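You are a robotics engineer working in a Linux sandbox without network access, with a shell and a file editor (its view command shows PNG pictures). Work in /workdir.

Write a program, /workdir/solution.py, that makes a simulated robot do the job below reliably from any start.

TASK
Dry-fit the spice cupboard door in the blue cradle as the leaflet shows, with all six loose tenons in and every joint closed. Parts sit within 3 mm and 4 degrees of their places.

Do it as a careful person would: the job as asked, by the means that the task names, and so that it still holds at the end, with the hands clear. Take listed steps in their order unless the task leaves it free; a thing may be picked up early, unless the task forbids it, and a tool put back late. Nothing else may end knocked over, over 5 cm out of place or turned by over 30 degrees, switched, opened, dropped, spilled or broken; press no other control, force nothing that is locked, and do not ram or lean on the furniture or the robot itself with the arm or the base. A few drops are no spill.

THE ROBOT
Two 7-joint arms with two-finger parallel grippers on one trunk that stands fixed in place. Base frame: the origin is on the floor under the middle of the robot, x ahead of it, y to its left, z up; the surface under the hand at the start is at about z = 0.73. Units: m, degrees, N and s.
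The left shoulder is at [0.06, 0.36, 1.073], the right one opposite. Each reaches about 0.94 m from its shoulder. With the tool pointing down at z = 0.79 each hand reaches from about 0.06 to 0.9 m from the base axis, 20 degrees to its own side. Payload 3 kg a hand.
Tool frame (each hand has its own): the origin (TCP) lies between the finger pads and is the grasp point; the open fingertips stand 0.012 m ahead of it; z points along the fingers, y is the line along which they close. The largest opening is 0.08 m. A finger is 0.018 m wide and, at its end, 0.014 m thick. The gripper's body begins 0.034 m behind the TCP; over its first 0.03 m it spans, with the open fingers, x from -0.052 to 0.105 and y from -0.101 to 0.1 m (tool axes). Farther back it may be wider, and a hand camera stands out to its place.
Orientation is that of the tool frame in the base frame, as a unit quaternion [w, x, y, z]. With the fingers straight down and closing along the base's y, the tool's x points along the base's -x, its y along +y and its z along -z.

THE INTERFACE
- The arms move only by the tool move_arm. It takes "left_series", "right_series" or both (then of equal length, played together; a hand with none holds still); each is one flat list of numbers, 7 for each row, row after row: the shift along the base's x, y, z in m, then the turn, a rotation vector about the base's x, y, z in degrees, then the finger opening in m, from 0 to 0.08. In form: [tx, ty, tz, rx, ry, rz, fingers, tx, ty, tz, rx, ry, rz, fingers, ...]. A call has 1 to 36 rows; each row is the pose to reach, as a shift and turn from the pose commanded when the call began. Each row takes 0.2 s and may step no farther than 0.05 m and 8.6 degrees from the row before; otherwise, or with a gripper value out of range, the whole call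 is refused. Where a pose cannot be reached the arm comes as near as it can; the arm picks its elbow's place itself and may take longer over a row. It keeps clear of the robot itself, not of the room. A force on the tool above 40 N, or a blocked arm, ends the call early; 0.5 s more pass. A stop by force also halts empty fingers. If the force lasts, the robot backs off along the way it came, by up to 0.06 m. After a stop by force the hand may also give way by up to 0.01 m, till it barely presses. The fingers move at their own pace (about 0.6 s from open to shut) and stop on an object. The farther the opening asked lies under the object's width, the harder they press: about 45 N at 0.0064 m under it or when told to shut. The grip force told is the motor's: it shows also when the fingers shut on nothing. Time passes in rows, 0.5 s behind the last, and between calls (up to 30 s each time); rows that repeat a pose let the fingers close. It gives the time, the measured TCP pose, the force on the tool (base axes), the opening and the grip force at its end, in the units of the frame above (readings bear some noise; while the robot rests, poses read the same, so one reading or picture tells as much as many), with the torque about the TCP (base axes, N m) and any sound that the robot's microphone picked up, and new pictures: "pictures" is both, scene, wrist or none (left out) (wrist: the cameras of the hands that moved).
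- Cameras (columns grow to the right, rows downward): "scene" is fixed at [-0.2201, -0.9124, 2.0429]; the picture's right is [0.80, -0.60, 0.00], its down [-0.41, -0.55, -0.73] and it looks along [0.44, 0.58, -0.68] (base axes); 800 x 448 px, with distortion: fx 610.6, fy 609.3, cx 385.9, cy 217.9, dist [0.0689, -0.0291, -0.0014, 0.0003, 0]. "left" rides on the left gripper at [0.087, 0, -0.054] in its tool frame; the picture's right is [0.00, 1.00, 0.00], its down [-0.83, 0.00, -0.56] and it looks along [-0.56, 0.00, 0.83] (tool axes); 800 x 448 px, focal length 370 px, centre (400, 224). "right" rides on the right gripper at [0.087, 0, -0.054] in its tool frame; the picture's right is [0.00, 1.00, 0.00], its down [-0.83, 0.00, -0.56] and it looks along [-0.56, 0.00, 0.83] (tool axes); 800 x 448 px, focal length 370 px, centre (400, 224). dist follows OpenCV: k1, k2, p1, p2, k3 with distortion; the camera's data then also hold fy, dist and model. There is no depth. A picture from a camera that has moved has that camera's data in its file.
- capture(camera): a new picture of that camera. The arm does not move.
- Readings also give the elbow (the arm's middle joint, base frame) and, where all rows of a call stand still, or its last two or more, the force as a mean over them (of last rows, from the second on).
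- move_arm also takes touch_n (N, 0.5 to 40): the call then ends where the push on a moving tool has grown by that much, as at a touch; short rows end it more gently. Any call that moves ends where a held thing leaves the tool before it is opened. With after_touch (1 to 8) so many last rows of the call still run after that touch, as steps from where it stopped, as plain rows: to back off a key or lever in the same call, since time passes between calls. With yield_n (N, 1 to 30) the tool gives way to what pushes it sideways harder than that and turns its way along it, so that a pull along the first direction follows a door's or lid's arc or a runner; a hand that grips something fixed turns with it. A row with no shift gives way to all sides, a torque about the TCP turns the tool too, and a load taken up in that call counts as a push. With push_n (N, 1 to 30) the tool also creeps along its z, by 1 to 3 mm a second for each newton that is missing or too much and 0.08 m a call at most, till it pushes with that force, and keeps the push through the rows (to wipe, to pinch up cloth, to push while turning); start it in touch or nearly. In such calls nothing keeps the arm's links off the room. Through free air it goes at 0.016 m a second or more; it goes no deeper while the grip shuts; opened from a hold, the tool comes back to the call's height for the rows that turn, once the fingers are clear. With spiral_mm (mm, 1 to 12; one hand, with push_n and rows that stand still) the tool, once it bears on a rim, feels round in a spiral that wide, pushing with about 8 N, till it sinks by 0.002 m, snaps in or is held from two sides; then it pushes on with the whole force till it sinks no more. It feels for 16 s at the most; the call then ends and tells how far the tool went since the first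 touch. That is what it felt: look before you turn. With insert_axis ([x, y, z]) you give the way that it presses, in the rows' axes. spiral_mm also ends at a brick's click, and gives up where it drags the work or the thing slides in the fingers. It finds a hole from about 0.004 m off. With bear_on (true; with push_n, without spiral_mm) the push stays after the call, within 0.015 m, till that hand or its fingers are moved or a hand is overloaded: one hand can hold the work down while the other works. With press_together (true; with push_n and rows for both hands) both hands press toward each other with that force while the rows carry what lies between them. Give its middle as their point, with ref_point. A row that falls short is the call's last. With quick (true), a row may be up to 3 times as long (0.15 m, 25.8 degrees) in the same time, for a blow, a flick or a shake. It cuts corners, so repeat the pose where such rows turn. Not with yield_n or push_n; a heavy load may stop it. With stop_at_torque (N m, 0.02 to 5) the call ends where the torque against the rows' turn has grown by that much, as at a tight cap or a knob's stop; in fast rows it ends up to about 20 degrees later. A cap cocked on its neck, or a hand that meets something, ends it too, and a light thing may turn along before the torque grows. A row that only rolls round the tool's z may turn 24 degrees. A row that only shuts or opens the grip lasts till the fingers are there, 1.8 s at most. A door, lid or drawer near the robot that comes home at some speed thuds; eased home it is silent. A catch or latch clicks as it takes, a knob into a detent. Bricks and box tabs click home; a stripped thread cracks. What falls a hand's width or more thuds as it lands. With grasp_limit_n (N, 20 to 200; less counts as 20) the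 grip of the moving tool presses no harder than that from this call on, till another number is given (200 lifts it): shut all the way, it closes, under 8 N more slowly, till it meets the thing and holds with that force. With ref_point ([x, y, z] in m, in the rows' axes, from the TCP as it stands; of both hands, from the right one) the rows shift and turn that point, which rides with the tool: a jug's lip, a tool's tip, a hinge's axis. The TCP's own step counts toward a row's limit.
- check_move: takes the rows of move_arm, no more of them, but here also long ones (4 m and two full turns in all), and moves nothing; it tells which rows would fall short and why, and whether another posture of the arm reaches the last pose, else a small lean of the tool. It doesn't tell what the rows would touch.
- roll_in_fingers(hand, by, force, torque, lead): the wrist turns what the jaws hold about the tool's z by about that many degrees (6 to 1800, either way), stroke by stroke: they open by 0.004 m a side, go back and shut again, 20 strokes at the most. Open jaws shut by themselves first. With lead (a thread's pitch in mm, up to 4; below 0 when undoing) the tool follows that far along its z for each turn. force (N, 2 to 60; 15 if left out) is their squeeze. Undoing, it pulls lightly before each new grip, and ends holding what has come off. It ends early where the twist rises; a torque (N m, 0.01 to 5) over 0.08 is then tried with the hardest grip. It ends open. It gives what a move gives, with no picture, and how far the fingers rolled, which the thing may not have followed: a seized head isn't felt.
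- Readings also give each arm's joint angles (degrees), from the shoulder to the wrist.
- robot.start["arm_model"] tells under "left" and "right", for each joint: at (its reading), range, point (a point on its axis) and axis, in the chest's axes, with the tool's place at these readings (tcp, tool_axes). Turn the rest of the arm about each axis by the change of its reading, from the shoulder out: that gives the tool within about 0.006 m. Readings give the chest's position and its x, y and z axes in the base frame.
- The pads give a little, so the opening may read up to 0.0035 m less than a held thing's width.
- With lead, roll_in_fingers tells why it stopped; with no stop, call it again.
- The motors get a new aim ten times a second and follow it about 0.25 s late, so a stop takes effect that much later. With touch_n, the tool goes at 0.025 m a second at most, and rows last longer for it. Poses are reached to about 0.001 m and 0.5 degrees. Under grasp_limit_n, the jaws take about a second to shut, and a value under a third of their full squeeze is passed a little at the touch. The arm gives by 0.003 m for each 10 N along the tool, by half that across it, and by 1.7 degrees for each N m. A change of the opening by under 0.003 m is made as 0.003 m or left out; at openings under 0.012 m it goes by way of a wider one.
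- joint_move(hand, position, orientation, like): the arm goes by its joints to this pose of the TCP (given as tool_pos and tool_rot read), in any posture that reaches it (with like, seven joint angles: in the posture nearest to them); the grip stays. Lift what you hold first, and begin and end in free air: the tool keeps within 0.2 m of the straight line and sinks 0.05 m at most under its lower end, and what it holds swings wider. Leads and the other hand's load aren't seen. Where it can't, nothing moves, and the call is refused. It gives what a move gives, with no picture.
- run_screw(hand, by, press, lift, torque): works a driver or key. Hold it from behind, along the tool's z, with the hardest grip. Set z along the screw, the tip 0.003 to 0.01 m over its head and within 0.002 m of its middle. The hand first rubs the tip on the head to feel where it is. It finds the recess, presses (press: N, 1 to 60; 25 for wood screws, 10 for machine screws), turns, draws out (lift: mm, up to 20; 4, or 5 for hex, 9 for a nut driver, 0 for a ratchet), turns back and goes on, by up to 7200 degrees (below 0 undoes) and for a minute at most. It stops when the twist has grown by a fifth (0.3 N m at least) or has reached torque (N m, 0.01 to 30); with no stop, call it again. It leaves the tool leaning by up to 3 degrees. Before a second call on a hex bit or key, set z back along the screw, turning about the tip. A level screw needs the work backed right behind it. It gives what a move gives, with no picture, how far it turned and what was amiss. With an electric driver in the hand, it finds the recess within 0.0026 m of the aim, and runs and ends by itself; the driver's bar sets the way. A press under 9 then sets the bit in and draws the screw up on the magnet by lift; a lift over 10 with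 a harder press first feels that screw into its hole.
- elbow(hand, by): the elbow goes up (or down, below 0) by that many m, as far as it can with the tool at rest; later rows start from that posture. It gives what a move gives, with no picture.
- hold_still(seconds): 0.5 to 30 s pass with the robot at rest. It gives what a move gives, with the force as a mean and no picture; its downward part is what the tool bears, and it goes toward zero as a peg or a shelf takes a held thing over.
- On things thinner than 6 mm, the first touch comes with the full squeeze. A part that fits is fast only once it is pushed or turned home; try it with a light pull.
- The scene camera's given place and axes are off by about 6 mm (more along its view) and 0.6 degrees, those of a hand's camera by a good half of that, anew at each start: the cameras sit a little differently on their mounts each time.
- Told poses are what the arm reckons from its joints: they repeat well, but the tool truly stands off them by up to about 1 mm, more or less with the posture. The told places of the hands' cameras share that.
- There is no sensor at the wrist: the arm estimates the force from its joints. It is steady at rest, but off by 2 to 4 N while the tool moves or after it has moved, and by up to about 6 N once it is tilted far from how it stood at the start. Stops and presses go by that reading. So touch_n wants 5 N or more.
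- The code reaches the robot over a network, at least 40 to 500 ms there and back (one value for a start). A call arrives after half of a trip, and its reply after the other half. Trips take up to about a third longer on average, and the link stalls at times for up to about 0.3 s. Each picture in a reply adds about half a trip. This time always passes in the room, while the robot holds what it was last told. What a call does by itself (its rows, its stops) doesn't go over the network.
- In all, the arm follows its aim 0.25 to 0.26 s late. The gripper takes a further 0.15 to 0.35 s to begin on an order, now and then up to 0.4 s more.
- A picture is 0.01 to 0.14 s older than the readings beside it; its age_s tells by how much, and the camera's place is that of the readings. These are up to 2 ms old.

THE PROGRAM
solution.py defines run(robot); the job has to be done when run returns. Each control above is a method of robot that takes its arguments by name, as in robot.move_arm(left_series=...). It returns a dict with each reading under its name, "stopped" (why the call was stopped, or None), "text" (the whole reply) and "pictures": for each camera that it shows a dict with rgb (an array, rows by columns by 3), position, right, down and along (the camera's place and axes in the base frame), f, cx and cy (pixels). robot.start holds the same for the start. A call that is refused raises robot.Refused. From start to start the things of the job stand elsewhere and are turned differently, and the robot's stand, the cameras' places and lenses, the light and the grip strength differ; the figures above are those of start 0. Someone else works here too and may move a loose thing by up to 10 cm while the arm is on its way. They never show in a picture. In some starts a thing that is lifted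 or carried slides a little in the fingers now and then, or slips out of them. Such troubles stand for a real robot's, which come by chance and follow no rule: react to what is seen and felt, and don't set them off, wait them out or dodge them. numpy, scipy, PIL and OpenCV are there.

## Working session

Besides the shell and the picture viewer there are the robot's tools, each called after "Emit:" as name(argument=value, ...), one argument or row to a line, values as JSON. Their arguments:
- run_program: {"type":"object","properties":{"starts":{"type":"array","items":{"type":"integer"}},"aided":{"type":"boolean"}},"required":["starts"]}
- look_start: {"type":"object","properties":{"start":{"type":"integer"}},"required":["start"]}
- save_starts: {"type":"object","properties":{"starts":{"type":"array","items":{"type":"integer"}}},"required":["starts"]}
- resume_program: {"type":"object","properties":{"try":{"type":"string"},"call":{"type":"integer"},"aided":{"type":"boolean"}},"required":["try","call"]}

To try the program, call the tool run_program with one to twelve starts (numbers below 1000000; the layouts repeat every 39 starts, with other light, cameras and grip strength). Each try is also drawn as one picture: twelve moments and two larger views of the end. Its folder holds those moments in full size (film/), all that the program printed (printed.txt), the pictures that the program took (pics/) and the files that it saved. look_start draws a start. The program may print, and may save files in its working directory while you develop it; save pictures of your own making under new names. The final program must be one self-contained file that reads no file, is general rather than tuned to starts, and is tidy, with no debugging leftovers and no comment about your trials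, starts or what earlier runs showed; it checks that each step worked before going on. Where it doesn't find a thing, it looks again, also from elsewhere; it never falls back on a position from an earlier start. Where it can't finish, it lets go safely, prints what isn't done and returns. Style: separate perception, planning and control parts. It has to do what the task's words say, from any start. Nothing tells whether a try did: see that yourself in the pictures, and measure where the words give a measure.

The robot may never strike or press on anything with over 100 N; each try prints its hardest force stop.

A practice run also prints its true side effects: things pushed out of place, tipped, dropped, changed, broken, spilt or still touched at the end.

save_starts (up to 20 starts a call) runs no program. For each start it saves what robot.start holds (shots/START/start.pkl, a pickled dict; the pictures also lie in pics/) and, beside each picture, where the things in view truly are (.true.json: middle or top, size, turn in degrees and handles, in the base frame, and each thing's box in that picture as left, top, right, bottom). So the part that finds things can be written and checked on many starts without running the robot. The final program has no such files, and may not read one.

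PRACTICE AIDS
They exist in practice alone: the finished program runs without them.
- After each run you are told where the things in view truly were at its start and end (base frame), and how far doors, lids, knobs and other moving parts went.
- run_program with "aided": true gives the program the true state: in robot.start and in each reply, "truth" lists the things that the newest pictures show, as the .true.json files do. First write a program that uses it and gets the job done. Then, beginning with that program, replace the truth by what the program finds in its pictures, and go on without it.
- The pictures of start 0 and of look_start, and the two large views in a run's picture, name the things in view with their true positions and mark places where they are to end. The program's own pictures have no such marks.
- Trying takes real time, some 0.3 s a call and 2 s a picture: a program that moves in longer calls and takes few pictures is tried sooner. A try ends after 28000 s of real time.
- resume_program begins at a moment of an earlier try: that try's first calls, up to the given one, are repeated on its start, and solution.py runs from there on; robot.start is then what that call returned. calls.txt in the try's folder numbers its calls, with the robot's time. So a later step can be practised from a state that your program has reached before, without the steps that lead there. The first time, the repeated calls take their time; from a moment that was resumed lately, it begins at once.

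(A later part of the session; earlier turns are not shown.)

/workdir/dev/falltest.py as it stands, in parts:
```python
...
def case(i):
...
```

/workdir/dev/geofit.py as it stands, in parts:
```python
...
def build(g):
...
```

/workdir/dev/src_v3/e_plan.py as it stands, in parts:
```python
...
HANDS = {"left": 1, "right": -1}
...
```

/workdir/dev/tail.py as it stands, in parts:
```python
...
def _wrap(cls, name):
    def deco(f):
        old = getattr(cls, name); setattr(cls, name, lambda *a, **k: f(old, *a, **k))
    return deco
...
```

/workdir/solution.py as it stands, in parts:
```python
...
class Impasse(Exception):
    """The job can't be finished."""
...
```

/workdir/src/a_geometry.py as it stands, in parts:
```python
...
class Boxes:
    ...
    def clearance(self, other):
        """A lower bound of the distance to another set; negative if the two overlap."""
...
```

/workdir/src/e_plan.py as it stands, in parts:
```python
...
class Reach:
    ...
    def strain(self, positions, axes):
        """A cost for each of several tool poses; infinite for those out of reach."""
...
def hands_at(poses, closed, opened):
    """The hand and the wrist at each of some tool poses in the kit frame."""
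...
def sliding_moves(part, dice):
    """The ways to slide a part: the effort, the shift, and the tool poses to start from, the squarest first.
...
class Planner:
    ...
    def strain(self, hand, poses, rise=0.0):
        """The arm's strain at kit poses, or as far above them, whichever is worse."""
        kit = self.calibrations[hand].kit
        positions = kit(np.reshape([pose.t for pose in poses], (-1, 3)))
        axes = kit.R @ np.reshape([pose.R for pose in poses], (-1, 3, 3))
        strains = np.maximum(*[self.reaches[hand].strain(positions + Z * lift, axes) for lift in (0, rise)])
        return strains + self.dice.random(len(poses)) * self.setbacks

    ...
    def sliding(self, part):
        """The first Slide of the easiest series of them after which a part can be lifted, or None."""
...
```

```bash
cd /workdir && cat > dev/t5.py <<'EOF'
import sys; I=int(sys.argv[2]); sys.argv[2]='0'
exec(open('/workdir/dev/falltest.py').read())
s,org,sc,pl,part,seats,loose,face=case(I)
old=settled; ends=[]
def settled(*a):
    r=old(*a); ends.append(r.t*1000); return r
t0=time.time(); t=pl.sliding(part); print(t,len(ends),time.time()-t0,[(p.kind,(p.pose.t*1000).round()[:2]) for p in loose if 'rail' in p.kind])
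print(np.round(ends[:130]).astype(int).tolist())
around=pl.around(part)
for e,sh,st in sliding_moves(part,pl.dice)[:25:5]:
    roomy=[x for x in st if hands_at([x],0,0).clearance(around)>0]
    print(sh*1000,len(st),len(roomy),[int((pl.strain(h,roomy,0.06)<np.inf).sum()) for h in HANDS])
EOF
export OMP_NUM_THREADS=1 OPENBLAS_NUM_THREADS=1; python3 dev/t5.py rail 23 > v/o1 & (python3 dev/t5.py rail 37; python3 dev/t5.py tenon 25); wait; cat v/o1
```

```text
None 27 3.5703413486480713 [('end rail', array([ -57., -106.])), ('twin rail', array([-185.,  183.])), ('end rail', array([-245.,  192.]))]
[[-57, -131, 22], [-57, -81, 22], [-57, -151, 22], [-57, -61, 22], [-57, -36, 22], [-57, 4, 22], [-57, 54, 22], [-57, -106, 22], [-57, -126, 22], [-57, -16, 22], [-57, 29, 22], [-57, 34, 22], [-57, 74, 22], [-57, 99, 22], [-57, 114, 22], [-57, 164, 22], [-78, -49, 22], [-57, 139, 22], [-79, -22, 22], [-79, 3, 22], [-44, -18, 22], [-78, 16, 22], [-44, 25, 22], [-44, 32, 22], [-44, 5, 22], [-44, 50, 22], [-78, -54, 22]]
[25.  0.  0.] 250 6 [6, 6]
[ 0. 25.  0.] 238 34 [33, 6]
[-25.   0.   0.] 250 0 [0, 0]
[ -0. -25.   0.] 238 38 [27, 31]
[25.  0.  0.] 1500 454 [342, 311]
None 0 2.352297067642212 []
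[]
[24.22  6.2   0.  ] 324 8 [4, 0]
[-6.2  24.22  0.  ] 324 0 [0, 0]
[-24.22  -6.2    0.  ] 324 0 [0, 0]
[  6.2  -24.22   0.  ] 324 0 [0, 0]
[24.22  6.2   0.  ] 1500 0 [0, 0]
None 39 14.108610391616821 [('end rail', array([54., 10.])), ('twin rail', array([ 78., 132.])), ('end rail', array([-234.,   33.]))]
[[54, 35, 22], [76, -3, 22], [67, -12, 22], [42, -12, 22], [76, 22, 22], [77, -29, 22], [54, -35, 22], [54, -60, 22], [42, 13, 22], [67, 13, 22], [54, 10, 22], [79, 35, 10], [79, -34, 10], [45, 0, 22], [92, -12, 10], [98, 10, 10], [99, -42, 10], [89, -51, 10], [106, 10, 10], [99, 36, 10], [93, -58, 10], [77, -74, 22], [54, -80, 22], [102, -73, 10], [77, -99, 22], [54, -105, 22], [109, -131, 10], [45, 45, 22], [54, -130, 22], [54, -150, 22], [102, -98, 10], [77, -119, 22], [54, -125, 22], [99, -113, 10], [77, -144, 22], [109, -156, 10], [109, -176, 10], [79, -150, 10], [109, -201, 10]]
[25.  0.  0.] 256 0 [0, 0]
[ 0. 25.  0.] 236 54 [10, 14]
[-25.   0.   0.] 256 7 [0, 0]
[ -0. -25.   0.] 236 0 [0, 0]
[25.  0.  0.] 1500 240 [53, 2]
```

```bash
cd /workdir && cat >> dev/tail.py <<'EOF'
_STOP = 99
#STOP#
@_wrap(Job, "advance")
def _(old, job):
    if sum(1 for s in job.seats if s.part) >= _STOP: raise Impasse("enough for this test")
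    return old(job)
EOF
cat > build.sh <<'EOF'
#!/bin/bash
# ./build.sh final | ./build.sh ['{drops}' [seats after which to stop]]
cd /workdir
if [ "$1" = final ]; then cat src/*.py > solution.py; else cat src/*.py dev/tail.py | sed "s/^#DROPS#/_DROPS = ${1:-dict()}/; s/^#STOP#/_STOP = ${2:-99}/" > solution.py; fi
python3 -c "import ast;ast.parse(open('solution.py').read())" && wc -l solution.py
EOF
./build.sh '{}' 5 && python3 dev/mkresume.py 019_start197 246
```

```text
2683 solution.py
```

Emit:
resume_program(
  try="019_start197",
  call=246,
  aided=true,
)

```text
start 197: the program ran to its end; ended at 867 s after 146 calls; force stops 0; side effects: none; picture: runs/021_start197/film.png
truly, at the start (base frame, m): grooved stile middle [0.545, 0.06, 0.765], turned -90.0 degrees; grooved stile middle [0.615, 0.06, 0.765], turned -90.0 degrees; end rail middle [0.686, 0.424, 0.801], turned -158.0 degrees; twin groove rail middle [0.795, 0.385, 0.801], turned -144.0 degrees; end rail middle [0.551, 0.406, 0.801], turned 89.0 degrees; painted door panel middle [0.722, -0.23, 0.812], turned -90.0 degrees; painted door panel middle [0.782, -0.23, 0.812], turned -90.0 degrees; loose tenon middle [0.555, -0.185, 0.763], turned -90.0 degrees; loose tenon middle [0.555, -0.232, 0.763], turned -90.0 degrees; loose tenon middle [0.555, -0.279, 0.763], turned -90.0 degrees; loose tenon middle [0.61, -0.185, 0.763], turned -90.0 degrees; loose tenon middle [0.61, -0.232, 0.763], turned -90.0 degrees; loose tenon middle [0.61, -0.279, 0.763], turned -90.0 degrees; door kit board middle [0.675, 0.06, 0.75], turned -90.0 degrees; door cradle middle [0.735, 0.06, 0.757], turned -90.0 degrees
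truly, at the end (base frame, m): grooved stile middle [0.735, 0.061, 0.773], turned -90.0 degrees; grooved stile middle [0.546, 0.059, 0.765], turned -90.0 degrees; end rail middle [0.686, 0.424, 0.801], turned -158.0 degrees; twin groove rail middle [0.736, 0.061, 0.858], turned 90.0 degrees; end rail middle [0.551, 0.406, 0.801], turned 89.0 degrees; painted door panel middle [0.722, -0.23, 0.812], turned -90.0 degrees; painted door panel middle [0.782, -0.23, 0.812], turned -90.0 degrees; loose tenon middle [0.735, -0.08, 0.795], turned -90.0 degrees; loose tenon middle [0.61, -0.185, 0.763], turned -90.0 degrees; loose tenon middle [0.61, -0.232, 0.763], turned -90.0 degrees; loose tenon middle [0.61, -0.279, 0.763], turned -90.0 degrees
Trying anew: the left hand has met something.
Trying anew: the left arm was stopped: stopped in row 3 (left hand): the held thing left the tool; the commanded pose is now the measured one.
Trying anew: the left arm was stopped: stopped in row 4 (left hand): the held thing left the tool; the commanded pose is now the measured one.
Not done: enough for this test; the left rail isn't fitted; the right rail isn't fitted; the left panel isn't fitted; the right panel isn't fitted; the upper left tenon isn't fitted; the upper middle tenon isn't fitted; the upper right tenon isn't fitted; the top stile isn't fitted.
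```

```bash
cd /workdir; grep "NOTE\|MISHAP\|search\|===\|!! st" runs/021_start197/log.txt | cut -c1-230 | head -34
```

```text
  1 === NOTE drag twin rail at [-76.4  90.8  20.5] by [ 0. 70.  0.] left from [-76.4   7.1  36.9] tool [180.   0.   0.]
 22 search 7 views 8s [('twin rail', [-71.0, 153.0, 19.0], -180, 90, ' err[0.2 0.3 0. ] yaw+0 tilt90')] missing []
 22 === twin rail at [-70.8 153.3  19. ] -> a free spot [ 80. 300.  10.] by left tool [-93.9   9.2 -22.9] grasp [ -0.   -4.6 -31.2] open 80/74/48 cost 11.7  clock 585.5 real 66
 29 MISHAP the left hand has met something
 29 NOTE recover twin rail held [('l', array([-74., 180.,  58.]), 56.1)] clock 612.6
 31    !! stopped in row 3 (left hand): the held thing left the tool; the commanded pose is now the measured one None ['stops so far: 1, the hardest at 40 N', 'stopped in row 3 (left hand): the held thing left the tool; the comman
 31 MISHAP the left arm was stopped: stopped in row 3 (left hand): the held thing left the tool; the commanded pose is now the measured one
 31 NOTE recover twin rail held [('l', array([-69., 183., 112.]), 4.3)] clock 614.9
 49 search 7 views 7s [('twin rail', [-79.0, 159.0, 19.0], -172, 90, ' err[-0.1 -0.   0.5] yaw+0 tilt90')] missing []
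 49 === twin rail at [-79.1 159.   19.5] -> a free spot [ 80. 300.  10.] by left tool [-81.9  -0.1 -24.6] grasp [ -0.   -3.2 -31.2] open 80/58/48 cost 9.3  clock 646.8 real 142
 81 search 7 views 7s [('twin rail', [82.0, 300.0, 11.0], 0, 90, ' err[ 0.6 -0.2  1.4] yaw-0 tilt90')] missing []
 81 === twin rail at [ 81.6 299.8  11.4] -> the other hand [-150.   -59.3  170. ] by left tool [-90.2   0.2   0.6] grasp [-0.  -3.2 15.6] open 70/48/48 cost 4.8  clock 726.8 real 229
 87 NOTE hand over twin rail to middle rail at [-150.   -59.3  170. ] axes [ 0.  -0.7 -0.7] [ 0.   0.7 -0.7]
 88    !! stopped in row 4 (left hand): the held thing left the tool; the commanded pose is now the measured one None ['stops so far: 1, the hardest at 40 N', 'stopped in row 4 (left hand): the held thing left the tool; the comman
 88 MISHAP the left arm was stopped: stopped in row 4 (left hand): the held thing left the tool; the commanded pose is now the measured one
 88 NOTE recover twin rail held [('l', array([ 81., 316., 124.]), 0.0)] clock 750.1
105 search 7 views 7s [('twin rail', [82.0, 300.0, 11.0], 0, 90, ' err[0.5 0.3 1.3] yaw-0 tilt90')] missing []
105 === twin rail at [ 81.5 300.3  11.3] -> the other hand [-150.   -59.3  170. ] by left tool [-90.1  10.2   0.5] grasp [-0.  -4.6 15.6] open 70/48/48 cost 4.2  clock 780.3 real 291
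111 NOTE hand over twin rail to middle rail at [-150.   -59.3  170. ] axes [ 0.  -0.6 -0.8] [ 0.   0.6 -0.8]
145 NOTE impasse enough for this test
```

```bash
cd /workdir && ./build.sh '{4:9,5:9,6:9,7:9}' 8
```

```text
2683 solution.py
```

Emit:
run_program(
  starts=[209,210,211,212,213,214,215,216,217,218,219,220],
  aided=true,
)

```text
start 209: the program ran to its end; ended at 268 s after 141 calls; force stops 0; side effects: none; picture: runs/022_start209/film.png
truly, at the start (base frame, m): grooved stile middle [0.495, 0.06, 0.765], turned -90.0 degrees; grooved stile middle [0.565, 0.06, 0.765], turned -90.0 degrees; end rail middle [0.684, 0.417, 0.801], turned -52.0 degrees; twin groove rail middle [0.487, 0.338, 0.801], turned -29.0 degrees; end rail middle [0.444, 0.206, 0.801], turned -127.0 degrees; painted door panel middle [0.672, -0.23, 0.812], turned -90.0 degrees; painted door panel middle [0.732, -0.23, 0.812], turned -90.0 degrees; loose tenon middle [0.505, -0.185, 0.763], turned -90.0 degrees; loose tenon middle [0.505, -0.232, 0.763], turned -90.0 degrees; loose tenon middle [0.505, -0.279, 0.763], turned -90.0 degrees; loose tenon middle [0.56, -0.185, 0.763], turned -90.0 degrees; loose tenon middle [0.56, -0.232, 0.763], turned -90.0 degrees; loose tenon middle [0.56, -0.279, 0.763], turned -90.0 degrees; door cradle middle [0.685, 0.06, 0.757], turned -90.0 degrees; door kit board middle [0.625, 0.06, 0.75], turned -90.0 degrees; door leaflet middle [0.948, 0.271, 0.863], turned -92.0 degrees
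truly, at the end (base frame, m): grooved stile middle [0.685, 0.06, 0.773], turned -90.0 degrees; grooved stile middle [0.565, 0.06, 0.765], turned -90.0 degrees; end rail middle [0.684, 0.407, 0.801], turned -54.0 degrees; twin groove rail middle [0.487, 0.338, 0.801], turned -29.0 degrees; end rail middle [0.444, 0.206, 0.801], turned -127.0 degrees; painted door panel middle [0.672, -0.23, 0.812], turned -90.0 degrees; painted door panel middle [0.732, -0.23, 0.812], turned -90.0 degrees; loose tenon middle [0.685, 0.2, 0.795], turned -90.0 degrees; loose tenon middle [0.685, 0.059, 0.795], turned -90.0 degrees; loose tenon middle [0.505, -0.279, 0.763], turned -90.0 degrees; loose tenon middle [0.685, -0.081, 0.795], turned -90.0 degrees; loose tenon middle [0.56, -0.232, 0.763], turned -90.0 degrees; loose tenon middle [0.56, -0.279, 0.763], turned -90.0 degrees
truly, parts that move: way bar (green end pushed in: it drives in; red: o slides from -5 (shut) to 5 (open) mm: 5 at the start, 5 to 5 on the way, 5 at the end; electric cross screwdriver shaft turns from 0 (shut) to 360 (open) degrees: 0 at the start, 0 to 0 on the way, 0 at the end
Not done: row 1 steps farther than a row can; nothing moved; the left rail isn't fitted; the middle rail isn't fitted; the right rail isn't fitted; the left panel isn't fitted; the right panel isn't fitted; the upper left tenon isn't fitted; the upper middle tenon isn't fitted; the upper right tenon isn't fitted; the top stile isn't fitted.

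start 210: the program ran to its end; ended at 392 s after 188 calls; force stops 0; side effects: none; picture: runs/022_start210/film.png
truly, at the start (base frame, m): grooved stile middle [0.545, -0.004, 0.765], turned 90.0 degrees; grooved stile middle [0.615, 0.01, 0.765], turned -90.0 degrees; end rail middle [0.787, 0.342, 0.801], turned 101.0 degrees; twin groove rail middle [0.526, 0.201, 0.801], turned 160.0 degrees; end rail middle [0.506, 0.267, 0.801], turned -59.0 degrees; painted door panel middle [0.725, -0.28, 0.812], turned -90.0 degrees; painted door panel middle [0.785, -0.28, 0.812], turned -90.0 degrees; loose tenon middle [0.555, -0.235, 0.763], turned -90.0 degrees; loose tenon middle [0.555, -0.282, 0.763], turned -90.0 degrees; loose tenon middle [0.555, -0.329, 0.763], turned -90.0 degrees; loose tenon middle [0.61, -0.235, 0.763], turned -90.0 degrees; loose tenon middle [0.61, -0.282, 0.763], turned -90.0 degrees; loose tenon middle [0.61, -0.329, 0.763], turned -90.0 degrees; door cradle middle [0.735, 0.01, 0.757], turned -90.0 degrees; door kit board middle [0.675, 0.01, 0.75], turned -90.0 degrees; door leaflet middle [0.997, 0.112, 0.863], turned -89.0 degrees
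truly, at the end (base frame, m): grooved stile middle [0.735, 0.009, 0.773], turned 90.0 degrees; grooved stile middle [0.615, 0.01, 0.765], turned -90.0 degrees; end rail middle [0.814, 0.162, 0.757], turned 29.0 degrees; twin groove rail middle [0.526, 0.201, 0.801], turned 160.0 degrees; end rail middle [0.506, 0.267, 0.801], turned -59.0 degrees; painted door panel middle [0.725, -0.28, 0.812], turned -90.0 degrees; painted door panel middle [0.785, -0.28, 0.812], turned -90.0 degrees; loose tenon middle [0.735, 0.15, 0.795], turned -90.0 degrees; loose tenon middle [0.735, 0.009, 0.795], turned -90.0 degrees; loose tenon middle [0.735, -0.132, 0.795], turned -90.0 degrees; loose tenon middle [0.61, -0.235, 0.763], turned -90.0 degrees; loose tenon middle [0.61, -0.282, 0.763], turned -90.0 degrees; loose tenon middle [0.61, -0.329, 0.763], turned -90.0 degrees
truly, parts that move: way bar (green end pushed in: it drives in; red: o slides from -5 (shut) to 5 (open) mm: 5 at the start, 5 to 5 on the way, 5 at the end
Trying anew: the bottom stile doesn't go home.
Not done: row 1 steps farther than a row can; nothing moved; the left rail isn't fitted; the middle rail isn't fitted; the right rail isn't fitted; the left panel isn't fitted; the right panel isn't fitted; the upper left tenon isn't fitted; the upper middle tenon isn't fitted; the upper right tenon isn't fitted; the top stile isn't fitted.

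start 211: the program ran to its end; ended at 1367 s after 596 calls; force stops 0; side effects: door rail on the floor; picture: runs/022_start211/film.png
truly, at the start (base frame, m): grooved stile middle [0.545, 0.06, 0.765], turned -90.0 degrees; grooved stile middle [0.615, 0.06, 0.765], turned -90.0 degrees; end rail middle [0.496, 0.128, 0.801], turned 124.0 degrees; twin groove rail middle [0.769, 0.315, 0.801], turned 131.0 degrees; end rail middle [0.495, 0.31, 0.801], turned 103.0 degrees; painted door panel middle [0.722, -0.23, 0.812], turned -90.0 degrees; painted door panel middle [0.782, -0.23, 0.812], turned -90.0 degrees; loose tenon middle [0.555, -0.185, 0.763], turned -90.0 degrees; loose tenon middle [0.555, -0.232, 0.763], turned -90.0 degrees; loose tenon middle [0.555, -0.279, 0.763], turned -90.0 degrees; loose tenon middle [0.61, -0.185, 0.763], turned -90.0 degrees; loose tenon middle [0.61, -0.232, 0.763], turned -90.0 degrees; loose tenon middle [0.61, -0.279, 0.763], turned -90.0 degrees; door cradle middle [0.735, 0.06, 0.757], turned -90.0 degrees; door kit board middle [0.675, 0.06, 0.75], turned -90.0 degrees; cross screwdriver middle [0.93, -0.251, 0.831], turned -90.0 degrees
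truly, at the end (base frame, m): grooved stile middle [0.735, 0.059, 0.773], turned -90.0 degrees; grooved stile middle [0.615, 0.06, 0.765], turned -90.0 degrees; end rail middle [0.352, -0.018, 0.01], turned -137.0 degrees; twin groove rail middle [0.735, 0.06, 0.858], turned -90.0 degrees; end rail middle [0.736, 0.201, 0.858], turned -90.0 degrees; painted door panel middle [0.722, -0.23, 0.812], turned -90.0 degrees; painted door panel middle [0.782, -0.23, 0.812], turned -90.0 degrees; loose tenon middle [0.735, -0.082, 0.795], turned -90.0 degrees; loose tenon middle [0.61, -0.185, 0.763], turned -90.0 degrees; loose tenon middle [0.61, -0.232, 0.763], turned -90.0 degrees; loose tenon middle [0.61, -0.279, 0.763], turned -90.0 degrees
truly, parts that move: way bar (green end pushed in: it drives in; red: o slides from -5 (shut) to 5 (open) mm: 5 at the start, 5 to 5 on the way, 5 at the end; electric cross screwdriver shaft turns from 0 (shut) to 360 (open) degrees: 0 at the start, 0 to 0 on the way, 0 at the end
Trying anew: the middle rail isn't in its place.
Trying anew: the right rail isn't in its place.
Trying anew: no way is seen to get the right rail into place.
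Trying anew: no way is seen to get the right rail into place.
Not done: no way is seen to get the right rail into place; the right rail isn't fitted; the left panel isn't fitted; the right panel isn't fitted; the upper left tenon isn't fitted; the upper middle tenon isn't fitted; the upper right tenon isn't fitted; the top stile isn't fitted.

start 212: the program ran to its end; ended at 1818 s after 810 calls; force stops 0; side effects: none; picture: runs/022_start212/film.png
truly, at the start (base frame, m): grooved stile middle [0.545, 0.16, 0.765], turned -90.0 degrees; grooved stile middle [0.615, 0.16, 0.765], turned -90.0 degrees; end rail middle [0.731, 0.504, 0.801], turned -61.0 degrees; twin groove rail middle [0.649, 0.522, 0.801], turned -9.0 degrees; end rail middle [0.53, 0.427, 0.801], turned 70.0 degrees; painted door panel middle [0.722, -0.13, 0.812], turned -90.0 degrees; painted door panel middle [0.782, -0.13, 0.812], turned -90.0 degrees; loose tenon middle [0.555, -0.085, 0.763], turned -90.0 degrees; loose tenon middle [0.555, -0.132, 0.763], turned -90.0 degrees; loose tenon middle [0.555, -0.179, 0.763], turned -90.0 degrees; loose tenon middle [0.61, -0.085, 0.763], turned -90.0 degrees; loose tenon middle [0.61, -0.132, 0.763], turned -90.0 degrees; loose tenon middle [0.61, -0.179, 0.763], turned -90.0 degrees; door kit board middle [0.675, 0.16, 0.75], turned -90.0 degrees; cross screwdriver middle [0.93, -0.151, 0.831], turned -90.0 degrees; door cradle middle [0.735, 0.16, 0.757], turned -90.0 degrees
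truly, at the end (base frame, m): grooved stile middle [0.734, 0.159, 0.773], turned -90.0 degrees; grooved stile middle [0.614, 0.161, 0.765], turned -90.0 degrees; end rail middle [0.734, 0.018, 0.858], turned 90.0 degrees; twin groove rail middle [0.735, 0.159, 0.858], turned -90.0 degrees; end rail middle [0.735, 0.3, 0.858], turned -90.0 degrees; painted door panel middle [0.632, -0.237, 0.766], turned 3.0 degrees; painted door panel middle [0.78, -0.13, 0.812], turned -90.0 degrees; loose tenon middle [0.609, -0.084, 0.763], turned -90.0 degrees; loose tenon middle [0.609, -0.131, 0.763], turned -90.0 degrees; loose tenon middle [0.607, -0.178, 0.763], turned -90.0 degrees
truly, parts that move: way bar (green end pushed in: it drives in; red: o slides from -5 (shut) to 5 (open) mm: 5 at the start, 5 to 5 on the way, 5 at the end; electric cross screwdriver shaft turns from 0 (shut) to 360 (open) degrees: 0 at the start, 0 to 0 on the way, 0 at the end
Trying anew: the left rail isn't in its place.
Trying anew: the middle rail isn't in its place.
Trying anew: the left rail isn't in its place.
Trying anew: the left panel isn't in its place.
Trying anew: the fingers didn't close on the panel.
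Trying anew: the fingers didn't close on the panel.
Trying anew: the right panel isn't in its place.
Trying anew: the right panel isn't in its place.
Trying anew: the right panel isn't in its place.
Trying anew: the right panel isn't in its place.
Trying anew: the fingers didn't close on the panel.
Trying anew: the right panel isn't in its place.
Trying anew: the fingers didn't close on the panel.
Not done: the left panel keeps going wrong; the left panel isn't fitted; the right panel isn't fitted; the upper left tenon isn't fitted; the upper middle tenon isn't fitted; the upper right tenon isn't fitted; the top stile isn't fitted.

start 213: the program ran to its end; ended at 624 s after 294 calls; force stops 0; side effects: none; picture: runs/022_start213/film.png
truly, at the start (base frame, m): grooved stile middle [0.545, 0.01, 0.765], turned -90.0 degrees; grooved stile middle [0.615, 0.01, 0.765], turned -90.0 degrees; end rail middle [0.825, 0.177, 0.801], turned 179.0 degrees; twin groove rail middle [0.852, 0.118, 0.801], turned -169.0 degrees; end rail middle [0.691, 0.359, 0.801], turned 17.0 degrees; painted door panel middle [0.722, -0.28, 0.812], turned -90.0 degrees; painted door panel middle [0.782, -0.28, 0.812], turned -90.0 degrees; loose tenon middle [0.555, -0.235, 0.763], turned -90.0 degrees; loose tenon middle [0.555, -0.282, 0.763], turned -90.0 degrees; loose tenon middle [0.555, -0.329, 0.763], turned -90.0 degrees; loose tenon middle [0.61, -0.235, 0.763], turned -90.0 degrees; loose tenon middle [0.61, -0.282, 0.763], turned -90.0 degrees; loose tenon middle [0.61, -0.329, 0.763], turned -90.0 degrees; door cradle middle [0.735, 0.01, 0.757], turned -90.0 degrees; door kit board middle [0.675, 0.01, 0.75], turned -90.0 degrees; door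 leaflet middle [1.011, 0.136, 0.863], turned -87.0 degrees
truly, at the end (base frame, m): grooved stile middle [0.735, 0.009, 0.773], turned -90.0 degrees; grooved stile middle [0.615, 0.01, 0.765], turned -90.0 degrees; end rail middle [0.595, 0.399, 0.801], turned 90.0 degrees; twin groove rail middle [0.735, 0.01, 0.858], turned -90.0 degrees; painted door panel middle [0.722, -0.28, 0.812], turned -90.0 degrees; painted door panel middle [0.782, -0.28, 0.812], turned -90.0 degrees; loose tenon middle [0.735, 0.15, 0.795], turned -90.0 degrees; loose tenon middle [0.735, 0.01, 0.795], turned -90.0 degrees; loose tenon middle [0.735, -0.132, 0.795], turned -90.0 degrees; loose tenon middle [0.61, -0.235, 0.763], turned -90.0 degrees; loose tenon middle [0.61, -0.282, 0.763], turned -90.0 degrees; loose tenon middle [0.61, -0.329, 0.763], turned -90.0 degrees
truly, parts that move: way bar (green end pushed in: it drives in; red: o slides from -5 (shut) to 5 (open) mm: 5 at the start, 5 to 5 on the way, 5 at the end
Trying anew: the middle rail isn't in its place.
Trying anew: the left hand doesn't get to its place.
Not done: row 1 steps farther than a row can; nothing moved; the left rail isn't fitted; the right rail isn't fitted; the left panel isn't fitted; the right panel isn't fitted; the upper left tenon isn't fitted; the upper middle tenon isn't fitted; the upper right tenon isn't fitted; the top stile isn't fitted.

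start 214: the program ran to its end; ended at 1100 s after 518 calls; force stops 0; side effects: none; picture: runs/022_start214/film.png
truly, at the start (base frame, m): grooved stile middle [0.445, 0.01, 0.765], turned -90.0 degrees; grooved stile middle [0.515, 0.01, 0.765], turned -90.0 degrees; end rail middle [0.437, 0.222, 0.801], turned -118.0 degrees; twin groove rail middle [0.556, 0.371, 0.801], turned 130.0 degrees; end rail middle [0.51, 0.204, 0.801], turned -177.0 degrees; painted door panel middle [0.622, -0.28, 0.812], turned -90.0 degrees; painted door panel middle [0.682, -0.28, 0.812], turned -90.0 degrees; loose tenon middle [0.455, -0.235, 0.763], turned -90.0 degrees; loose tenon middle [0.455, -0.282, 0.763], turned -90.0 degrees; loose tenon middle [0.455, -0.329, 0.763], turned -90.0 degrees; loose tenon middle [0.51, -0.235, 0.763], turned -90.0 degrees; loose tenon middle [0.51, -0.282, 0.763], turned -90.0 degrees; loose tenon middle [0.51, -0.329, 0.763], turned -90.0 degrees; door cradle middle [0.635, 0.01, 0.757], turned -90.0 degrees; door kit board middle [0.575, 0.01, 0.75], turned -90.0 degrees; door leaflet middle [0.896, 0.196, 0.863], turned -86.0 degrees
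truly, at the end (base frame, m): grooved stile middle [0.635, 0.01, 0.773], turned -90.0 degrees; grooved stile middle [0.515, 0.01, 0.765], turned -90.0 degrees; end rail middle [0.636, 0.151, 0.858], turned -90.0 degrees; twin groove rail middle [0.635, 0.01, 0.858], turned -91.0 degrees; end rail middle [0.636, -0.131, 0.858], turned 90.0 degrees; painted door panel middle [0.636, -0.061, 0.857], turned -89.0 degrees; painted door panel middle [0.682, -0.28, 0.812], turned -90.0 degrees; loose tenon middle [0.455, -0.282, 0.763], turned -90.0 degrees; loose tenon middle [0.455, -0.329, 0.763], turned -90.0 degrees; loose tenon middle [0.51, -0.329, 0.763], turned -90.0 degrees
truly, parts that move: way bar (green end pushed in: it drives in; red: o slides from -5 (shut) to 5 (open) mm: 5 at the start, 5 to 5 on the way, 5 at the end
Trying anew: the right rail isn't in its place.
Trying anew: the middle rail isn't in its place.
Trying anew: the left rail isn't in its place.
Trying anew: the left panel isn't in its place.
Trying anew: the right panel isn't in its place.
Not done: enough for this test; the left panel isn't fitted; the upper left tenon isn't fitted; the upper middle tenon isn't fitted; the upper right tenon isn't fitted; the top stile isn't fitted.

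start 215: the program ran to its end; ended at 337 s after 161 calls; force stops 0; side effects: none; picture: runs/022_start215/film.png
truly, at the start (base frame, m): grooved stile middle [0.345, 0.16, 0.765], turned -90.0 degrees; grooved stile middle [0.415, 0.16, 0.765], turned -90.0 degrees; end rail middle [0.3, 0.259, 0.801], turned -95.0 degrees; twin groove rail middle [0.64, 0.188, 0.801], turned 31.0 degrees; end rail middle [0.302, 0.454, 0.801], turned 159.0 degrees; painted door panel middle [0.522, -0.13, 0.812], turned -90.0 degrees; painted door panel middle [0.582, -0.13, 0.812], turned -90.0 degrees; loose tenon middle [0.355, -0.085, 0.763], turned -90.0 degrees; loose tenon middle [0.355, -0.132, 0.763], turned -90.0 degrees; loose tenon middle [0.355, -0.179, 0.763], turned -90.0 degrees; loose tenon middle [0.41, -0.085, 0.763], turned -90.0 degrees; loose tenon middle [0.41, -0.132, 0.763], turned -90.0 degrees; loose tenon middle [0.41, -0.179, 0.763], turned -90.0 degrees; door cradle middle [0.535, 0.16, 0.757], turned -90.0 degrees; door kit board middle [0.475, 0.16, 0.75], turned -90.0 degrees; door leaflet middle [0.796, 0.228, 0.863], turned -88.0 degrees
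truly, at the end (base frame, m): grooved stile middle [0.535, 0.159, 0.773], turned -90.0 degrees; grooved stile middle [0.415, 0.16, 0.765], turned -90.0 degrees; end rail middle [0.3, 0.259, 0.801], turned -95.0 degrees; twin groove rail middle [0.571, 0.169, 0.813], turned -50.0 degrees; end rail middle [0.302, 0.454, 0.801], turned 159.0 degrees; painted door panel middle [0.522, -0.13, 0.812], turned -90.0 degrees; painted door panel middle [0.582, -0.13, 0.812], turned -90.0 degrees; loose tenon middle [0.355, -0.085, 0.763], turned -90.0 degrees; loose tenon middle [0.535, 0.018, 0.795], turned -90.0 degrees; loose tenon middle [0.536, 0.301, 0.795], turned -90.0 degrees; loose tenon middle [0.535, 0.159, 0.796], turned -90.0 degrees; loose tenon middle [0.41, -0.132, 0.763], turned -90.0 degrees; loose tenon middle [0.41, -0.179, 0.763], turned -90.0 degrees
truly, parts that move: way bar (green end pushed in: it drives in; red: o slides from -5 (shut) to 5 (open) mm: 5 at the start, 5 to 5 on the way, 5 at the end
Trying anew: the left arm was stopped: stopped in row 5 (left hand): the held thing left the tool; the commanded pose is now the measured one.
Not done: row 1 steps farther than a row can; nothing moved; the left rail isn't fitted; the middle rail isn't fitted; the right rail isn't fitted; the left panel isn't fitted; the right panel isn't fitted; the upper left tenon isn't fitted; the upper middle tenon isn't fitted; the upper right tenon isn't fitted; the top stile isn't fitted.

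start 216: the program ran to its end; ended at 964 s after 402 calls; force stops 0; side effects: none; picture: runs/022_start216/film.png
truly, at the start (base frame, m): grooved stile middle [0.395, 0.11, 0.765], turned -90.0 degrees; grooved stile middle [0.465, 0.11, 0.765], turned -90.0 degrees; end rail middle [0.551, 0.458, 0.801], turned 81.0 degrees; twin groove rail middle [0.691, 0.187, 0.801], turned -31.0 degrees; end rail middle [0.337, 0.316, 0.801], turned -81.0 degrees; painted door panel middle [0.572, -0.18, 0.812], turned -90.0 degrees; painted door panel middle [0.632, -0.18, 0.812], turned -90.0 degrees; loose tenon middle [0.405, -0.135, 0.763], turned -90.0 degrees; loose tenon middle [0.405, -0.182, 0.763], turned -90.0 degrees; loose tenon middle [0.405, -0.229, 0.763], turned -90.0 degrees; loose tenon middle [0.46, -0.135, 0.763], turned -90.0 degrees; loose tenon middle [0.46, -0.182, 0.763], turned -90.0 degrees; loose tenon middle [0.46, -0.229, 0.763], turned -90.0 degrees; cross screwdriver middle [0.78, -0.201, 0.831], turned -90.0 degrees; door cradle middle [0.585, 0.11, 0.757], turned -90.0 degrees; door kit board middle [0.525, 0.11, 0.75], turned -90.0 degrees
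truly, at the end (base frame, m): grooved stile middle [0.586, 0.111, 0.773], turned -90.0 degrees; grooved stile middle [0.465, 0.11, 0.765], turned -90.0 degrees; end rail middle [0.523, 0.219, 0.757], turned -180.0 degrees; twin groove rail middle [0.586, 0.111, 0.858], turned -90.0 degrees; end rail middle [0.337, 0.316, 0.801], turned -81.0 degrees; painted door panel middle [0.572, -0.18, 0.812], turned -90.0 degrees; painted door panel middle [0.632, -0.18, 0.812], turned -90.0 degrees; loose tenon middle [0.586, 0.251, 0.795], turned -90.0 degrees; loose tenon middle [0.405, -0.229, 0.763], turned -90.0 degrees; loose tenon middle [0.586, -0.031, 0.795], turned -90.0 degrees; loose tenon middle [0.46, -0.182, 0.763], turned -90.0 degrees; loose tenon middle [0.46, -0.229, 0.763], turned -90.0 degrees
truly, parts that move: way bar (green end pushed in: it drives in; red: o slides from -5 (shut) to 5 (open) mm: 5 at the start, 5 to 5 on the way, 5 at the end; electric cross screwdriver shaft turns from 0 (shut) to 360 (open) degrees: 0 at the start, 0 to 0 on the way, 0 at the end
Trying anew: a rail's grooves aren't as they seemed from afar.
Trying anew: a rail's grooves aren't as they seemed from afar.
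Trying anew: a rail's grooves aren't as they seemed from afar.
Trying anew: a rail's grooves aren't as they seemed from afar.
Trying anew: a rail's grooves aren't as they seemed from afar.
Trying anew: a rail's grooves aren't as they seemed from afar.
Trying anew: a rail's grooves aren't as they seemed from afar.
Trying anew: a rail's grooves aren't as they seemed from afar.
Not done: the left rail keeps going wrong; the left rail isn't fitted; the right rail isn't fitted; the left panel isn't fitted; the right panel isn't fitted; the upper left tenon isn't fitted; the upper middle tenon isn't fitted; the upper right tenon isn't fitted; the top stile isn't fitted.

start 217: the program ran to its end; ended at 953 s after 459 calls; force stops 0; side effects: door rail was dropped, not set down; door rail mid was dropped, not set down; door panel was dropped, not set down; picture: runs/022_start217/film.png
truly, at the start (base frame, m): grooved stile middle [0.495, 0.16, 0.765], turned -90.0 degrees; grooved stile middle [0.565, 0.16, 0.765], turned -90.0 degrees; end rail middle [0.658, 0.516, 0.801], turned -159.0 degrees; twin groove rail middle [0.453, 0.388, 0.801], turned -104.0 degrees; end rail middle [0.773, 0.26, 0.801], turned 132.0 degrees; painted door panel middle [0.672, -0.13, 0.812], turned -90.0 degrees; painted door panel middle [0.732, -0.13, 0.812], turned -90.0 degrees; loose tenon middle [0.505, -0.085, 0.763], turned -90.0 degrees; loose tenon middle [0.505, -0.132, 0.763], turned -90.0 degrees; loose tenon middle [0.505, -0.179, 0.763], turned -90.0 degrees; loose tenon middle [0.56, -0.085, 0.763], turned -90.0 degrees; loose tenon middle [0.56, -0.132, 0.763], turned -90.0 degrees; loose tenon middle [0.56, -0.179, 0.763], turned -90.0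 degrees; door kit board middle [0.625, 0.16, 0.75], turned -90.0 degrees; door cradle middle [0.685, 0.16, 0.757], turned -90.0 degrees; electric cross screwdriver middle [0.879, -0.067, 0.889], turned -90.0 degrees
truly, at the end (base frame, m): grooved stile middle [0.684, 0.159, 0.773], turned -90.0 degrees; grooved stile middle [0.565, 0.16, 0.765], turned -90.0 degrees; end rail middle [0.685, 0.3, 0.858], turned -90.0 degrees; twin groove rail middle [0.684, 0.159, 0.858], turned -90.0 degrees; end rail middle [0.685, 0.018, 0.858], turned 90.0 degrees; painted door panel middle [0.685, 0.089, 0.857], turned -90.0 degrees; painted door panel middle [0.731, -0.13, 0.812], turned -90.0 degrees; loose tenon middle [0.56, -0.085, 0.763], turned -90.0 degrees; loose tenon middle [0.56, -0.132, 0.763], turned -90.0 degrees; loose tenon middle [0.56, -0.179, 0.763], turned -90.0 degrees
truly, parts that move: way bar (green end pushed in: it drives in; red: o slides from -5 (shut) to 5 (open) mm: 5 at the start, 5 to 5 on the way, 5 at the end; electric cross screwdriver shaft turns from 0 (shut) to 360 (open) degrees: 0 at the start, 0 to 0 on the way, 0 at the end
Trying anew: a rail's grooves aren't as they seemed from afar.
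Trying anew: the left rail isn't in its place.
Trying anew: a rail's grooves aren't as they seemed from afar.
Trying anew: the left panel isn't in its place.
Not done: enough for this test; the left panel isn't fitted; the upper left tenon isn't fitted; the upper middle tenon isn't fitted; the upper right tenon isn't fitted; the top stile isn't fitted.

start 218: the program ran to its end; ended at 1770 s after 778 calls; force stops 0; side effects: none; picture: runs/022_start218/film.png
truly, at the start (base frame, m): grooved stile middle [0.505, 0.182, 0.761], turned 89.0 degrees; grooved stile middle [0.615, 0.11, 0.765], turned -90.0 degrees; end rail middle [0.51, 0.381, 0.801], turned -14.0 degrees; twin groove rail middle [0.81, 0.378, 0.801], turned 116.0 degrees; end rail middle [0.701, 0.461, 0.801], turned -154.0 degrees; painted door panel middle [0.722, -0.18, 0.812], turned -90.0 degrees; painted door panel middle [0.782, -0.18, 0.812], turned -90.0 degrees; loose tenon middle [0.555, -0.135, 0.763], turned -90.0 degrees; loose tenon middle [0.555, -0.182, 0.763], turned -90.0 degrees; loose tenon middle [0.555, -0.229, 0.763], turned -90.0 degrees; loose tenon middle [0.61, -0.135, 0.763], turned -90.0 degrees; loose tenon middle [0.61, -0.182, 0.763], turned -90.0 degrees; loose tenon middle [0.61, -0.229, 0.763], turned -90.0 degrees; cross screwdriver middle [0.93, -0.201, 0.831], turned -90.0 degrees; electric cross screwdriver middle [0.929, -0.117, 0.889], turned -90.0 degrees; way bar (green end pushed in: it drives in; red: o middle [0.924, -0.117, 0.838], slid to 0.005 (shut -0.005, open 0.005)
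truly, at the end (base frame, m): grooved stile middle [0.735, 0.11, 0.773], turned 90.0 degrees; grooved stile middle [0.615, 0.11, 0.765], turned -90.0 degrees; end rail middle [0.735, -0.031, 0.858], turned 90.0 degrees; twin groove rail middle [0.735, 0.109, 0.858], turned 91.0 degrees; end rail middle [0.736, 0.251, 0.858], turned -90.0 degrees; painted door panel middle [0.572, -0.243, 0.774], turned 89.0 degrees; painted door panel middle [0.782, -0.18, 0.812], turned -90.0 degrees; loose tenon middle [0.61, -0.135, 0.763], turned -90.0 degrees; loose tenon middle [0.61, -0.182, 0.763], turned -90.0 degrees
truly, parts that move: way bar (green end pushed in: it drives in; red: o slides from -5 (shut) to 5 (open) mm: 5 at the start, 5 to 5 on the way, 5 at the end; electric cross screwdriver shaft turns from 0 (shut) to 360 (open) degrees: 0 at the start, 0 to 0 on the way, 0 at the end
Trying anew: a rail's grooves aren't as they seemed from afar.
Trying anew: the left rail isn't in its place.
Trying anew: a rail's grooves aren't as they seemed from afar.
Trying anew: the left hand doesn't get to its place.
Trying anew: the fingers didn't close on the panel.
Trying anew: the fingers didn't close on the panel.
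Trying anew: the fingers didn't close on the panel.
Trying anew: the fingers didn't close on the panel.
Trying anew: the fingers didn't close on the panel.
Trying anew: the fingers didn't close on the panel.
Trying anew: the fingers didn't close on the panel.
Not done: the left panel keeps going wrong; the left panel isn't fitted; the right panel isn't fitted; the upper left tenon isn't fitted; the upper middle tenon isn't fitted; the upper right tenon isn't fitted; the top stile isn't fitted.

start 219: the program ran to its end; ended at 868 s after 364 calls; force stops 0; side effects: none; picture: runs/022_start219/film.png
truly, at the start (base frame, m): grooved stile middle [0.445, -0.04, 0.765], turned -90.0 degrees; grooved stile middle [0.515, -0.04, 0.765], turned -90.0 degrees; end rail middle [0.693, 0.247, 0.801], turned 57.0 degrees; twin groove rail middle [0.746, 0.075, 0.801], turned -41.0 degrees; end rail middle [0.41, 0.208, 0.801], turned -128.0 degrees; painted door panel middle [0.622, -0.33, 0.812], turned -90.0 degrees; painted door panel middle [0.682, -0.33, 0.812], turned -90.0 degrees; loose tenon middle [0.455, -0.285, 0.763], turned -90.0 degrees; loose tenon middle [0.455, -0.332, 0.763], turned -90.0 degrees; loose tenon middle [0.455, -0.379, 0.763], turned -90.0 degrees; loose tenon middle [0.51, -0.285, 0.763], turned -90.0 degrees; loose tenon middle [0.51, -0.332, 0.763], turned -90.0 degrees; loose tenon middle [0.51, -0.379, 0.763], turned -90.0 degrees; door cradle middle [0.635, -0.04, 0.757], turned -90.0 degrees; door kit board middle [0.575, -0.04, 0.75], turned -90.0 degrees; door leaflet middle [0.895, 0.089, 0.863], turned -90.0 degrees
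truly, at the end (base frame, m): grooved stile middle [0.635, -0.041, 0.773], turned -90.0 degrees; grooved stile middle [0.514, -0.05, 0.765], turned -90.0 degrees; end rail middle [0.636, 0.1, 0.858], turned -90.0 degrees; twin groove rail middle [0.71, 0.251, 0.749], turned -2.0 degrees; end rail middle [0.41, 0.208, 0.801], turned -128.0 degrees; painted door panel middle [0.622, -0.33, 0.812], turned -90.0 degrees; painted door panel middle [0.682, -0.33, 0.812], turned -90.0 degrees; loose tenon middle [0.636, -0.04, 0.795], turned -90.0 degrees; loose tenon middle [0.455, -0.332, 0.763], turned -90.0 degrees; loose tenon middle [0.455, -0.379, 0.763], turned -90.0 degrees; loose tenon middle [0.636, -0.182, 0.795], turned 90.0 degrees; loose tenon middle [0.51, -0.379, 0.763], turned -90.0 degrees
truly, parts that move: way bar (green end pushed in: it drives in; red: o slides from -5 (shut) to 5 (open) mm: 5 at the start, 5 to 5 on the way, 5 at the end
Trying anew: the left rail isn't in its place.
Trying anew: a rail's grooves aren't as they seemed from afar.
Trying anew: a rail's grooves aren't as they seemed from afar.
Trying anew: a rail's grooves aren't as they seemed from afar.
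Trying anew: a rail's grooves aren't as they seemed from afar.
Trying anew: a rail's grooves aren't as they seemed from afar.
Trying anew: a rail's grooves aren't as they seemed from afar.
Trying anew: a rail's grooves aren't as they seemed from afar.
Not done: the middle rail keeps going wrong; the middle rail isn't fitted; the right rail isn't fitted; the left panel isn't fitted; the right panel isn't fitted; the upper left tenon isn't fitted; the upper middle tenon isn't fitted; the upper right tenon isn't fitted; the top stile isn't fitted.

start 220: the program ran to its end; ended at 2048 s after 874 calls; force stops 0; side effects: none; picture: runs/022_start220/film.png
truly, at the start (base frame, m): grooved stile middle [0.545, 0.01, 0.765], turned -90.0 degrees; grooved stile middle [0.615, 0.01, 0.765], turned -90.0 degrees; end rail middle [0.515, 0.315, 0.801], turned 23.0 degrees; twin groove rail middle [0.84, 0.13, 0.801], turned -111.0 degrees; end rail middle [0.829, 0.211, 0.801], turned -159.0 degrees; painted door panel middle [0.722, -0.28, 0.812], turned -90.0 degrees; painted door panel middle [0.782, -0.28, 0.812], turned -90.0 degrees; loose tenon middle [0.555, -0.235, 0.763], turned -90.0 degrees; loose tenon middle [0.555, -0.282, 0.763], turned -90.0 degrees; loose tenon middle [0.555, -0.329, 0.763], turned -90.0 degrees; loose tenon middle [0.61, -0.235, 0.763], turned -90.0 degrees; loose tenon middle [0.61, -0.282, 0.763], turned -90.0 degrees; loose tenon middle [0.61, -0.329, 0.763], turned -90.0 degrees; door kit board middle [0.675, 0.01, 0.75], turned -90.0 degrees
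truly, at the end (base frame, m): grooved stile middle [0.735, 0.01, 0.773], turned -90.0 degrees; grooved stile middle [0.615, 0.01, 0.765], turned -90.0 degrees; end rail middle [0.736, -0.132, 0.858], turned 90.0 degrees; twin groove rail middle [0.735, 0.01, 0.858], turned -91.0 degrees; end rail middle [0.736, 0.15, 0.858], turned -90.0 degrees; painted door panel middle [0.607, -0.4, 0.752], turned 60.0 degrees; painted door panel middle [0.782, -0.28, 0.812], turned -90.0 degrees; loose tenon middle [0.61, -0.235, 0.763], turned -90.0 degrees; loose tenon middle [0.61, -0.282, 0.763], turned -90.0 degrees; loose tenon middle [0.609, -0.328, 0.763], turned -90.0 degrees
truly, parts that move: way bar (green end pushed in: it drives in; red: o slides from -5 (shut) to 5 (open) mm: 5 at the start, 5 to 5 on the way, 5 at the end
Trying anew: the left rail isn't in its place.
Trying anew: the middle rail isn't in its place.
Trying anew: the twin rail isn't where it was.
Trying anew: the left hand doesn't get to its place.
Trying anew: the left panel isn't in its place.
Trying anew: the right panel isn't in its place.
Trying anew: the fingers didn't close on the panel.
Trying anew: the fingers didn't close on the panel.
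Trying anew: the fingers didn't close on the panel.
Trying anew: the fingers didn't close on the panel.
Trying anew: the right panel isn't in its place.
Trying anew: the fingers didn't close on the panel.
Trying anew: the right panel isn't in its place.
Not done: the left panel keeps going wrong; the left panel isn't fitted; the right panel isn't fitted; the upper left tenon isn't fitted; the upper middle tenon isn't fitted; the upper right tenon isn't fitted; the top stile isn't fitted.
```

```bash
cd /workdir; for s in 209 210 213 215; do echo "#### $s"; grep "NOTE\|MISHAP\|search\|===\|!! st" runs/022_start$s/log.txt | cut -c1-200 | tail -7; tail -4 runs/022_start$s/log.txt | cut -c1-160; done
```

```text
#### 209
 26 search 11 views 109s [('end rail', [-241.0, 146.0, 63.0], -127, 0, ' err[-0.4 -0.2  1.2] yaw-0 tilt0'), ('twin rail', [-198.0, 278.0, 63.0], 151, 0, ' err[-0.3  0.2  0.9] yaw+0 tilt0'), ('end rail
 27 === bottom stile at [-190.3   -0.    26.9] -> bottom stile [ 0.   0.  34.5] by left tool [-90.   0.  -0.] grasp [0.  0.  8.5] open 42/20/20 cost 0.0  clock 93.3 real 219
 49 === tenon at [-180. -245.   24.] -> lower left tenon [  0. 141.  56.] by left tool [-90.   0.   0.] grasp [ 0.   0.  15.7] open 30/8/8 cost 0.0  clock 130.4 real 278
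 72 === tenon at [-180.2 -292.3   24. ] -> lower middle tenon [ 0.  0. 56.] by left tool [-90.    0.    0.1] grasp [ 0.   0.  15.7] open 30/8/8 cost 0.0  clock 164.2 real 334
 96 === tenon at [-125.2 -244.8   24. ] -> lower right tenon [   0. -141.   56.] by left tool [-89.8 -10.1   0.3] grasp [ 0.   0.  17.1] open 30/8/8 cost 0.4  clock 199.7 real 389
122 === end rail at [ -0.9 357.3  62.7] -> left rail [  0.  141.  119.5] by left tool [-52.    0.    0.1] grasp [ 0.   0.  48.5] open 42/20/20 cost 0.0  clock 235.7 real 447
130 NOTE test drop end rail at [ -1.2 346.8 223.1]
        SLID HELD end rail 193/0.42 at[  2.3 139.3 164.5] moved[-0.8 -0.7  4.4 -0.8 -2.1 -0.3]
137    grip 0 gap 0.0 force 28.8
138    grip 12 gap 12.2 force 0.0
140 end real 486 clock 267.9
#### 210
 71 search 6 views 11s [('bottom stile', [0.0, -11.0, 47.0], -90, 4, ' err[ 0.3  0.2 -0.2] yaw-0 tilt4')] missing []
 71 === bottom stile at [  0.3 -10.8  46.8] -> bottom stile [ 0.   0.  34.5] by left tool [-90.  -14.2  -0. ] grasp [0.  0.  9.9] open 42/20/20 cost 1.3  clock 178.4 real 342
 92 === tenon at [-180.2 -245.1   24. ] -> lower left tenon [  0. 141.  56.] by left tool [-90.1  -9.9   0.2] grasp [ 0.   0.  17.1] open 30/8/8 cost 0.4  clock 226.7 real 403
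117 === tenon at [-180.2 -292.2   24. ] -> lower middle tenon [ 0.  0. 56.] by right tool [ 90.3 -10.   -0.2] grasp [ 0.   0.  17.1] open 30/8/8 cost 0.5  clock 266.5 real 463
142 === tenon at [-180.2 -339.1   24. ] -> lower right tenon [   0. -141.   56.] by right tool [90.3 20.  -0. ] grasp [ 0.   0.  18.1] open 30/8/8 cost 1.8  clock 304.1 real 526
167 === end rail at [ 52.1 332.   63. ] -> left rail [  0.  141.  119.5] by left tool [100.8  -0.   -0.1] grasp [ 0.   0.  48.5] open 42/20/20 cost 1.4  clock 345.1 real 586
176 NOTE test drop end rail at [ 21.  216.1 178.7]
183    grip 0 gap 0.0 force 32.1
184    grip 12 gap 12.0 force 0.1
187 untwist left [-143.   69.  136.  148.  -40.   93.  -30.] -> [-26. -45.  -0. 151.  -0.  74. -71.] [-0.2 -0.1  0.5]
187 end real 630 clock 391.6
#### 213
200 search 4 views 4s [('twin rail', [121.0, 5.0, 10.0], 63, 89, ' err[ 0.5  0.  -0.3] yaw-0 tilt90')] missing []
201 === twin rail at [120.5   5.    9.7] -> a free spot [ 80. 300.  10.] by left tool [152.2  20.7  -1.1] grasp [  0.   15.  -31.2] open 76/54/48 cost 12.3  clock 423.4 real 683
232 search 7 views 7s [('twin rail', [80.0, 299.0, 11.0], 0, 90, ' err[0.9 0.1 0.8] yaw-0 tilt90')] missing []
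232 === twin rail at [ 79.9 299.1  10.8] -> the other hand [-150.    -8.5  330. ] by left tool [-90.1  -9.9   0.5] grasp [  0.   -4.6 -15.6] open 70/48/48 cost 2.7  clock 486.6 real 764
238 NOTE hand over twin rail to middle rail at [-150.    -8.5  330. ] axes [-0.  -0.8 -0.6] [-0.   0.8 -0.6]
275 === end rail at [-43.8 349.8  63.2] -> left rail [  0.  141.  119.5] by left tool [17.2 -0.1  0.2] grasp [ 0.   0.  48.5] open 42/20/20 cost 0.0  clock 588.5 real 915
283 NOTE test drop end rail at [-44.8 349.1 213.3]
        SLID HELD end rail 196/0.46 at[ -1.8 140.3 166. ] moved[-2.2  0.   5.5 -0.2 -2.   1. ]
290    grip 0 gap 0.0 force 28.2
291    grip 12 gap 11.9 force 0.1
293 end real 955 clock 624.0
#### 215
 54 NOTE recover tenon held [('l', array([-180., -245.,   75.]), 0.0)] clock 144.1
 72 search 7 views 8s [('tenon', [-181.0, -245.0, 24.0], 90, 0, ' err[-0.7 -0.2 -0. ] yaw-0 tilt0')] missing []
 72 === tenon at [-180.2 -339.3   24. ] -> lower left tenon [  0. 141.  56.] by left tool [-89.9   0.    0. ] grasp [ 0.   0.  15.7] open 30/8/8 cost 0.4  clock 178.2 real 317
 97 === tenon at [-125.1 -244.8   24. ] -> lower middle tenon [ 0.  0. 56.] by left tool [-89.7  30.    0.2] grasp [ 0.   0.  18.6] open 30/8/8 cost 4.0  clock 227.7 real 390
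119 === tenon at [-180.2 -292.1   24. ] -> lower right tenon [   0. -141.   56.] by left tool [-89.7  -0.    0.1] grasp [ 0.   0.  15.7] open 30/8/8 cost 0.0  clock 263.8 real 442
142 === twin rail at [105.4  27.5  62.9] -> middle rail [  0.    0.  119.5] by left tool [30.6 -0.1  0.1] grasp [ 0.   0.  48.5] open 42/20/20 cost 0.0  clock 300.1 real 504
150 NOTE test drop twin rail at [ 35.8   9.4 178.6]
        SLID HELD twin rail 156/0.42 at[  0.3 -14.  147.5] moved[ 16.9  -1.1 -19.5   0.2 -12.5  -0.1] err[-35.7 -23.   73.5] yaw-40 tilt0
157    grip 0 gap 0.0 force 26.3
158    grip 12 gap 11.9 force 0.1
160 end real 548 clock 337.3
```

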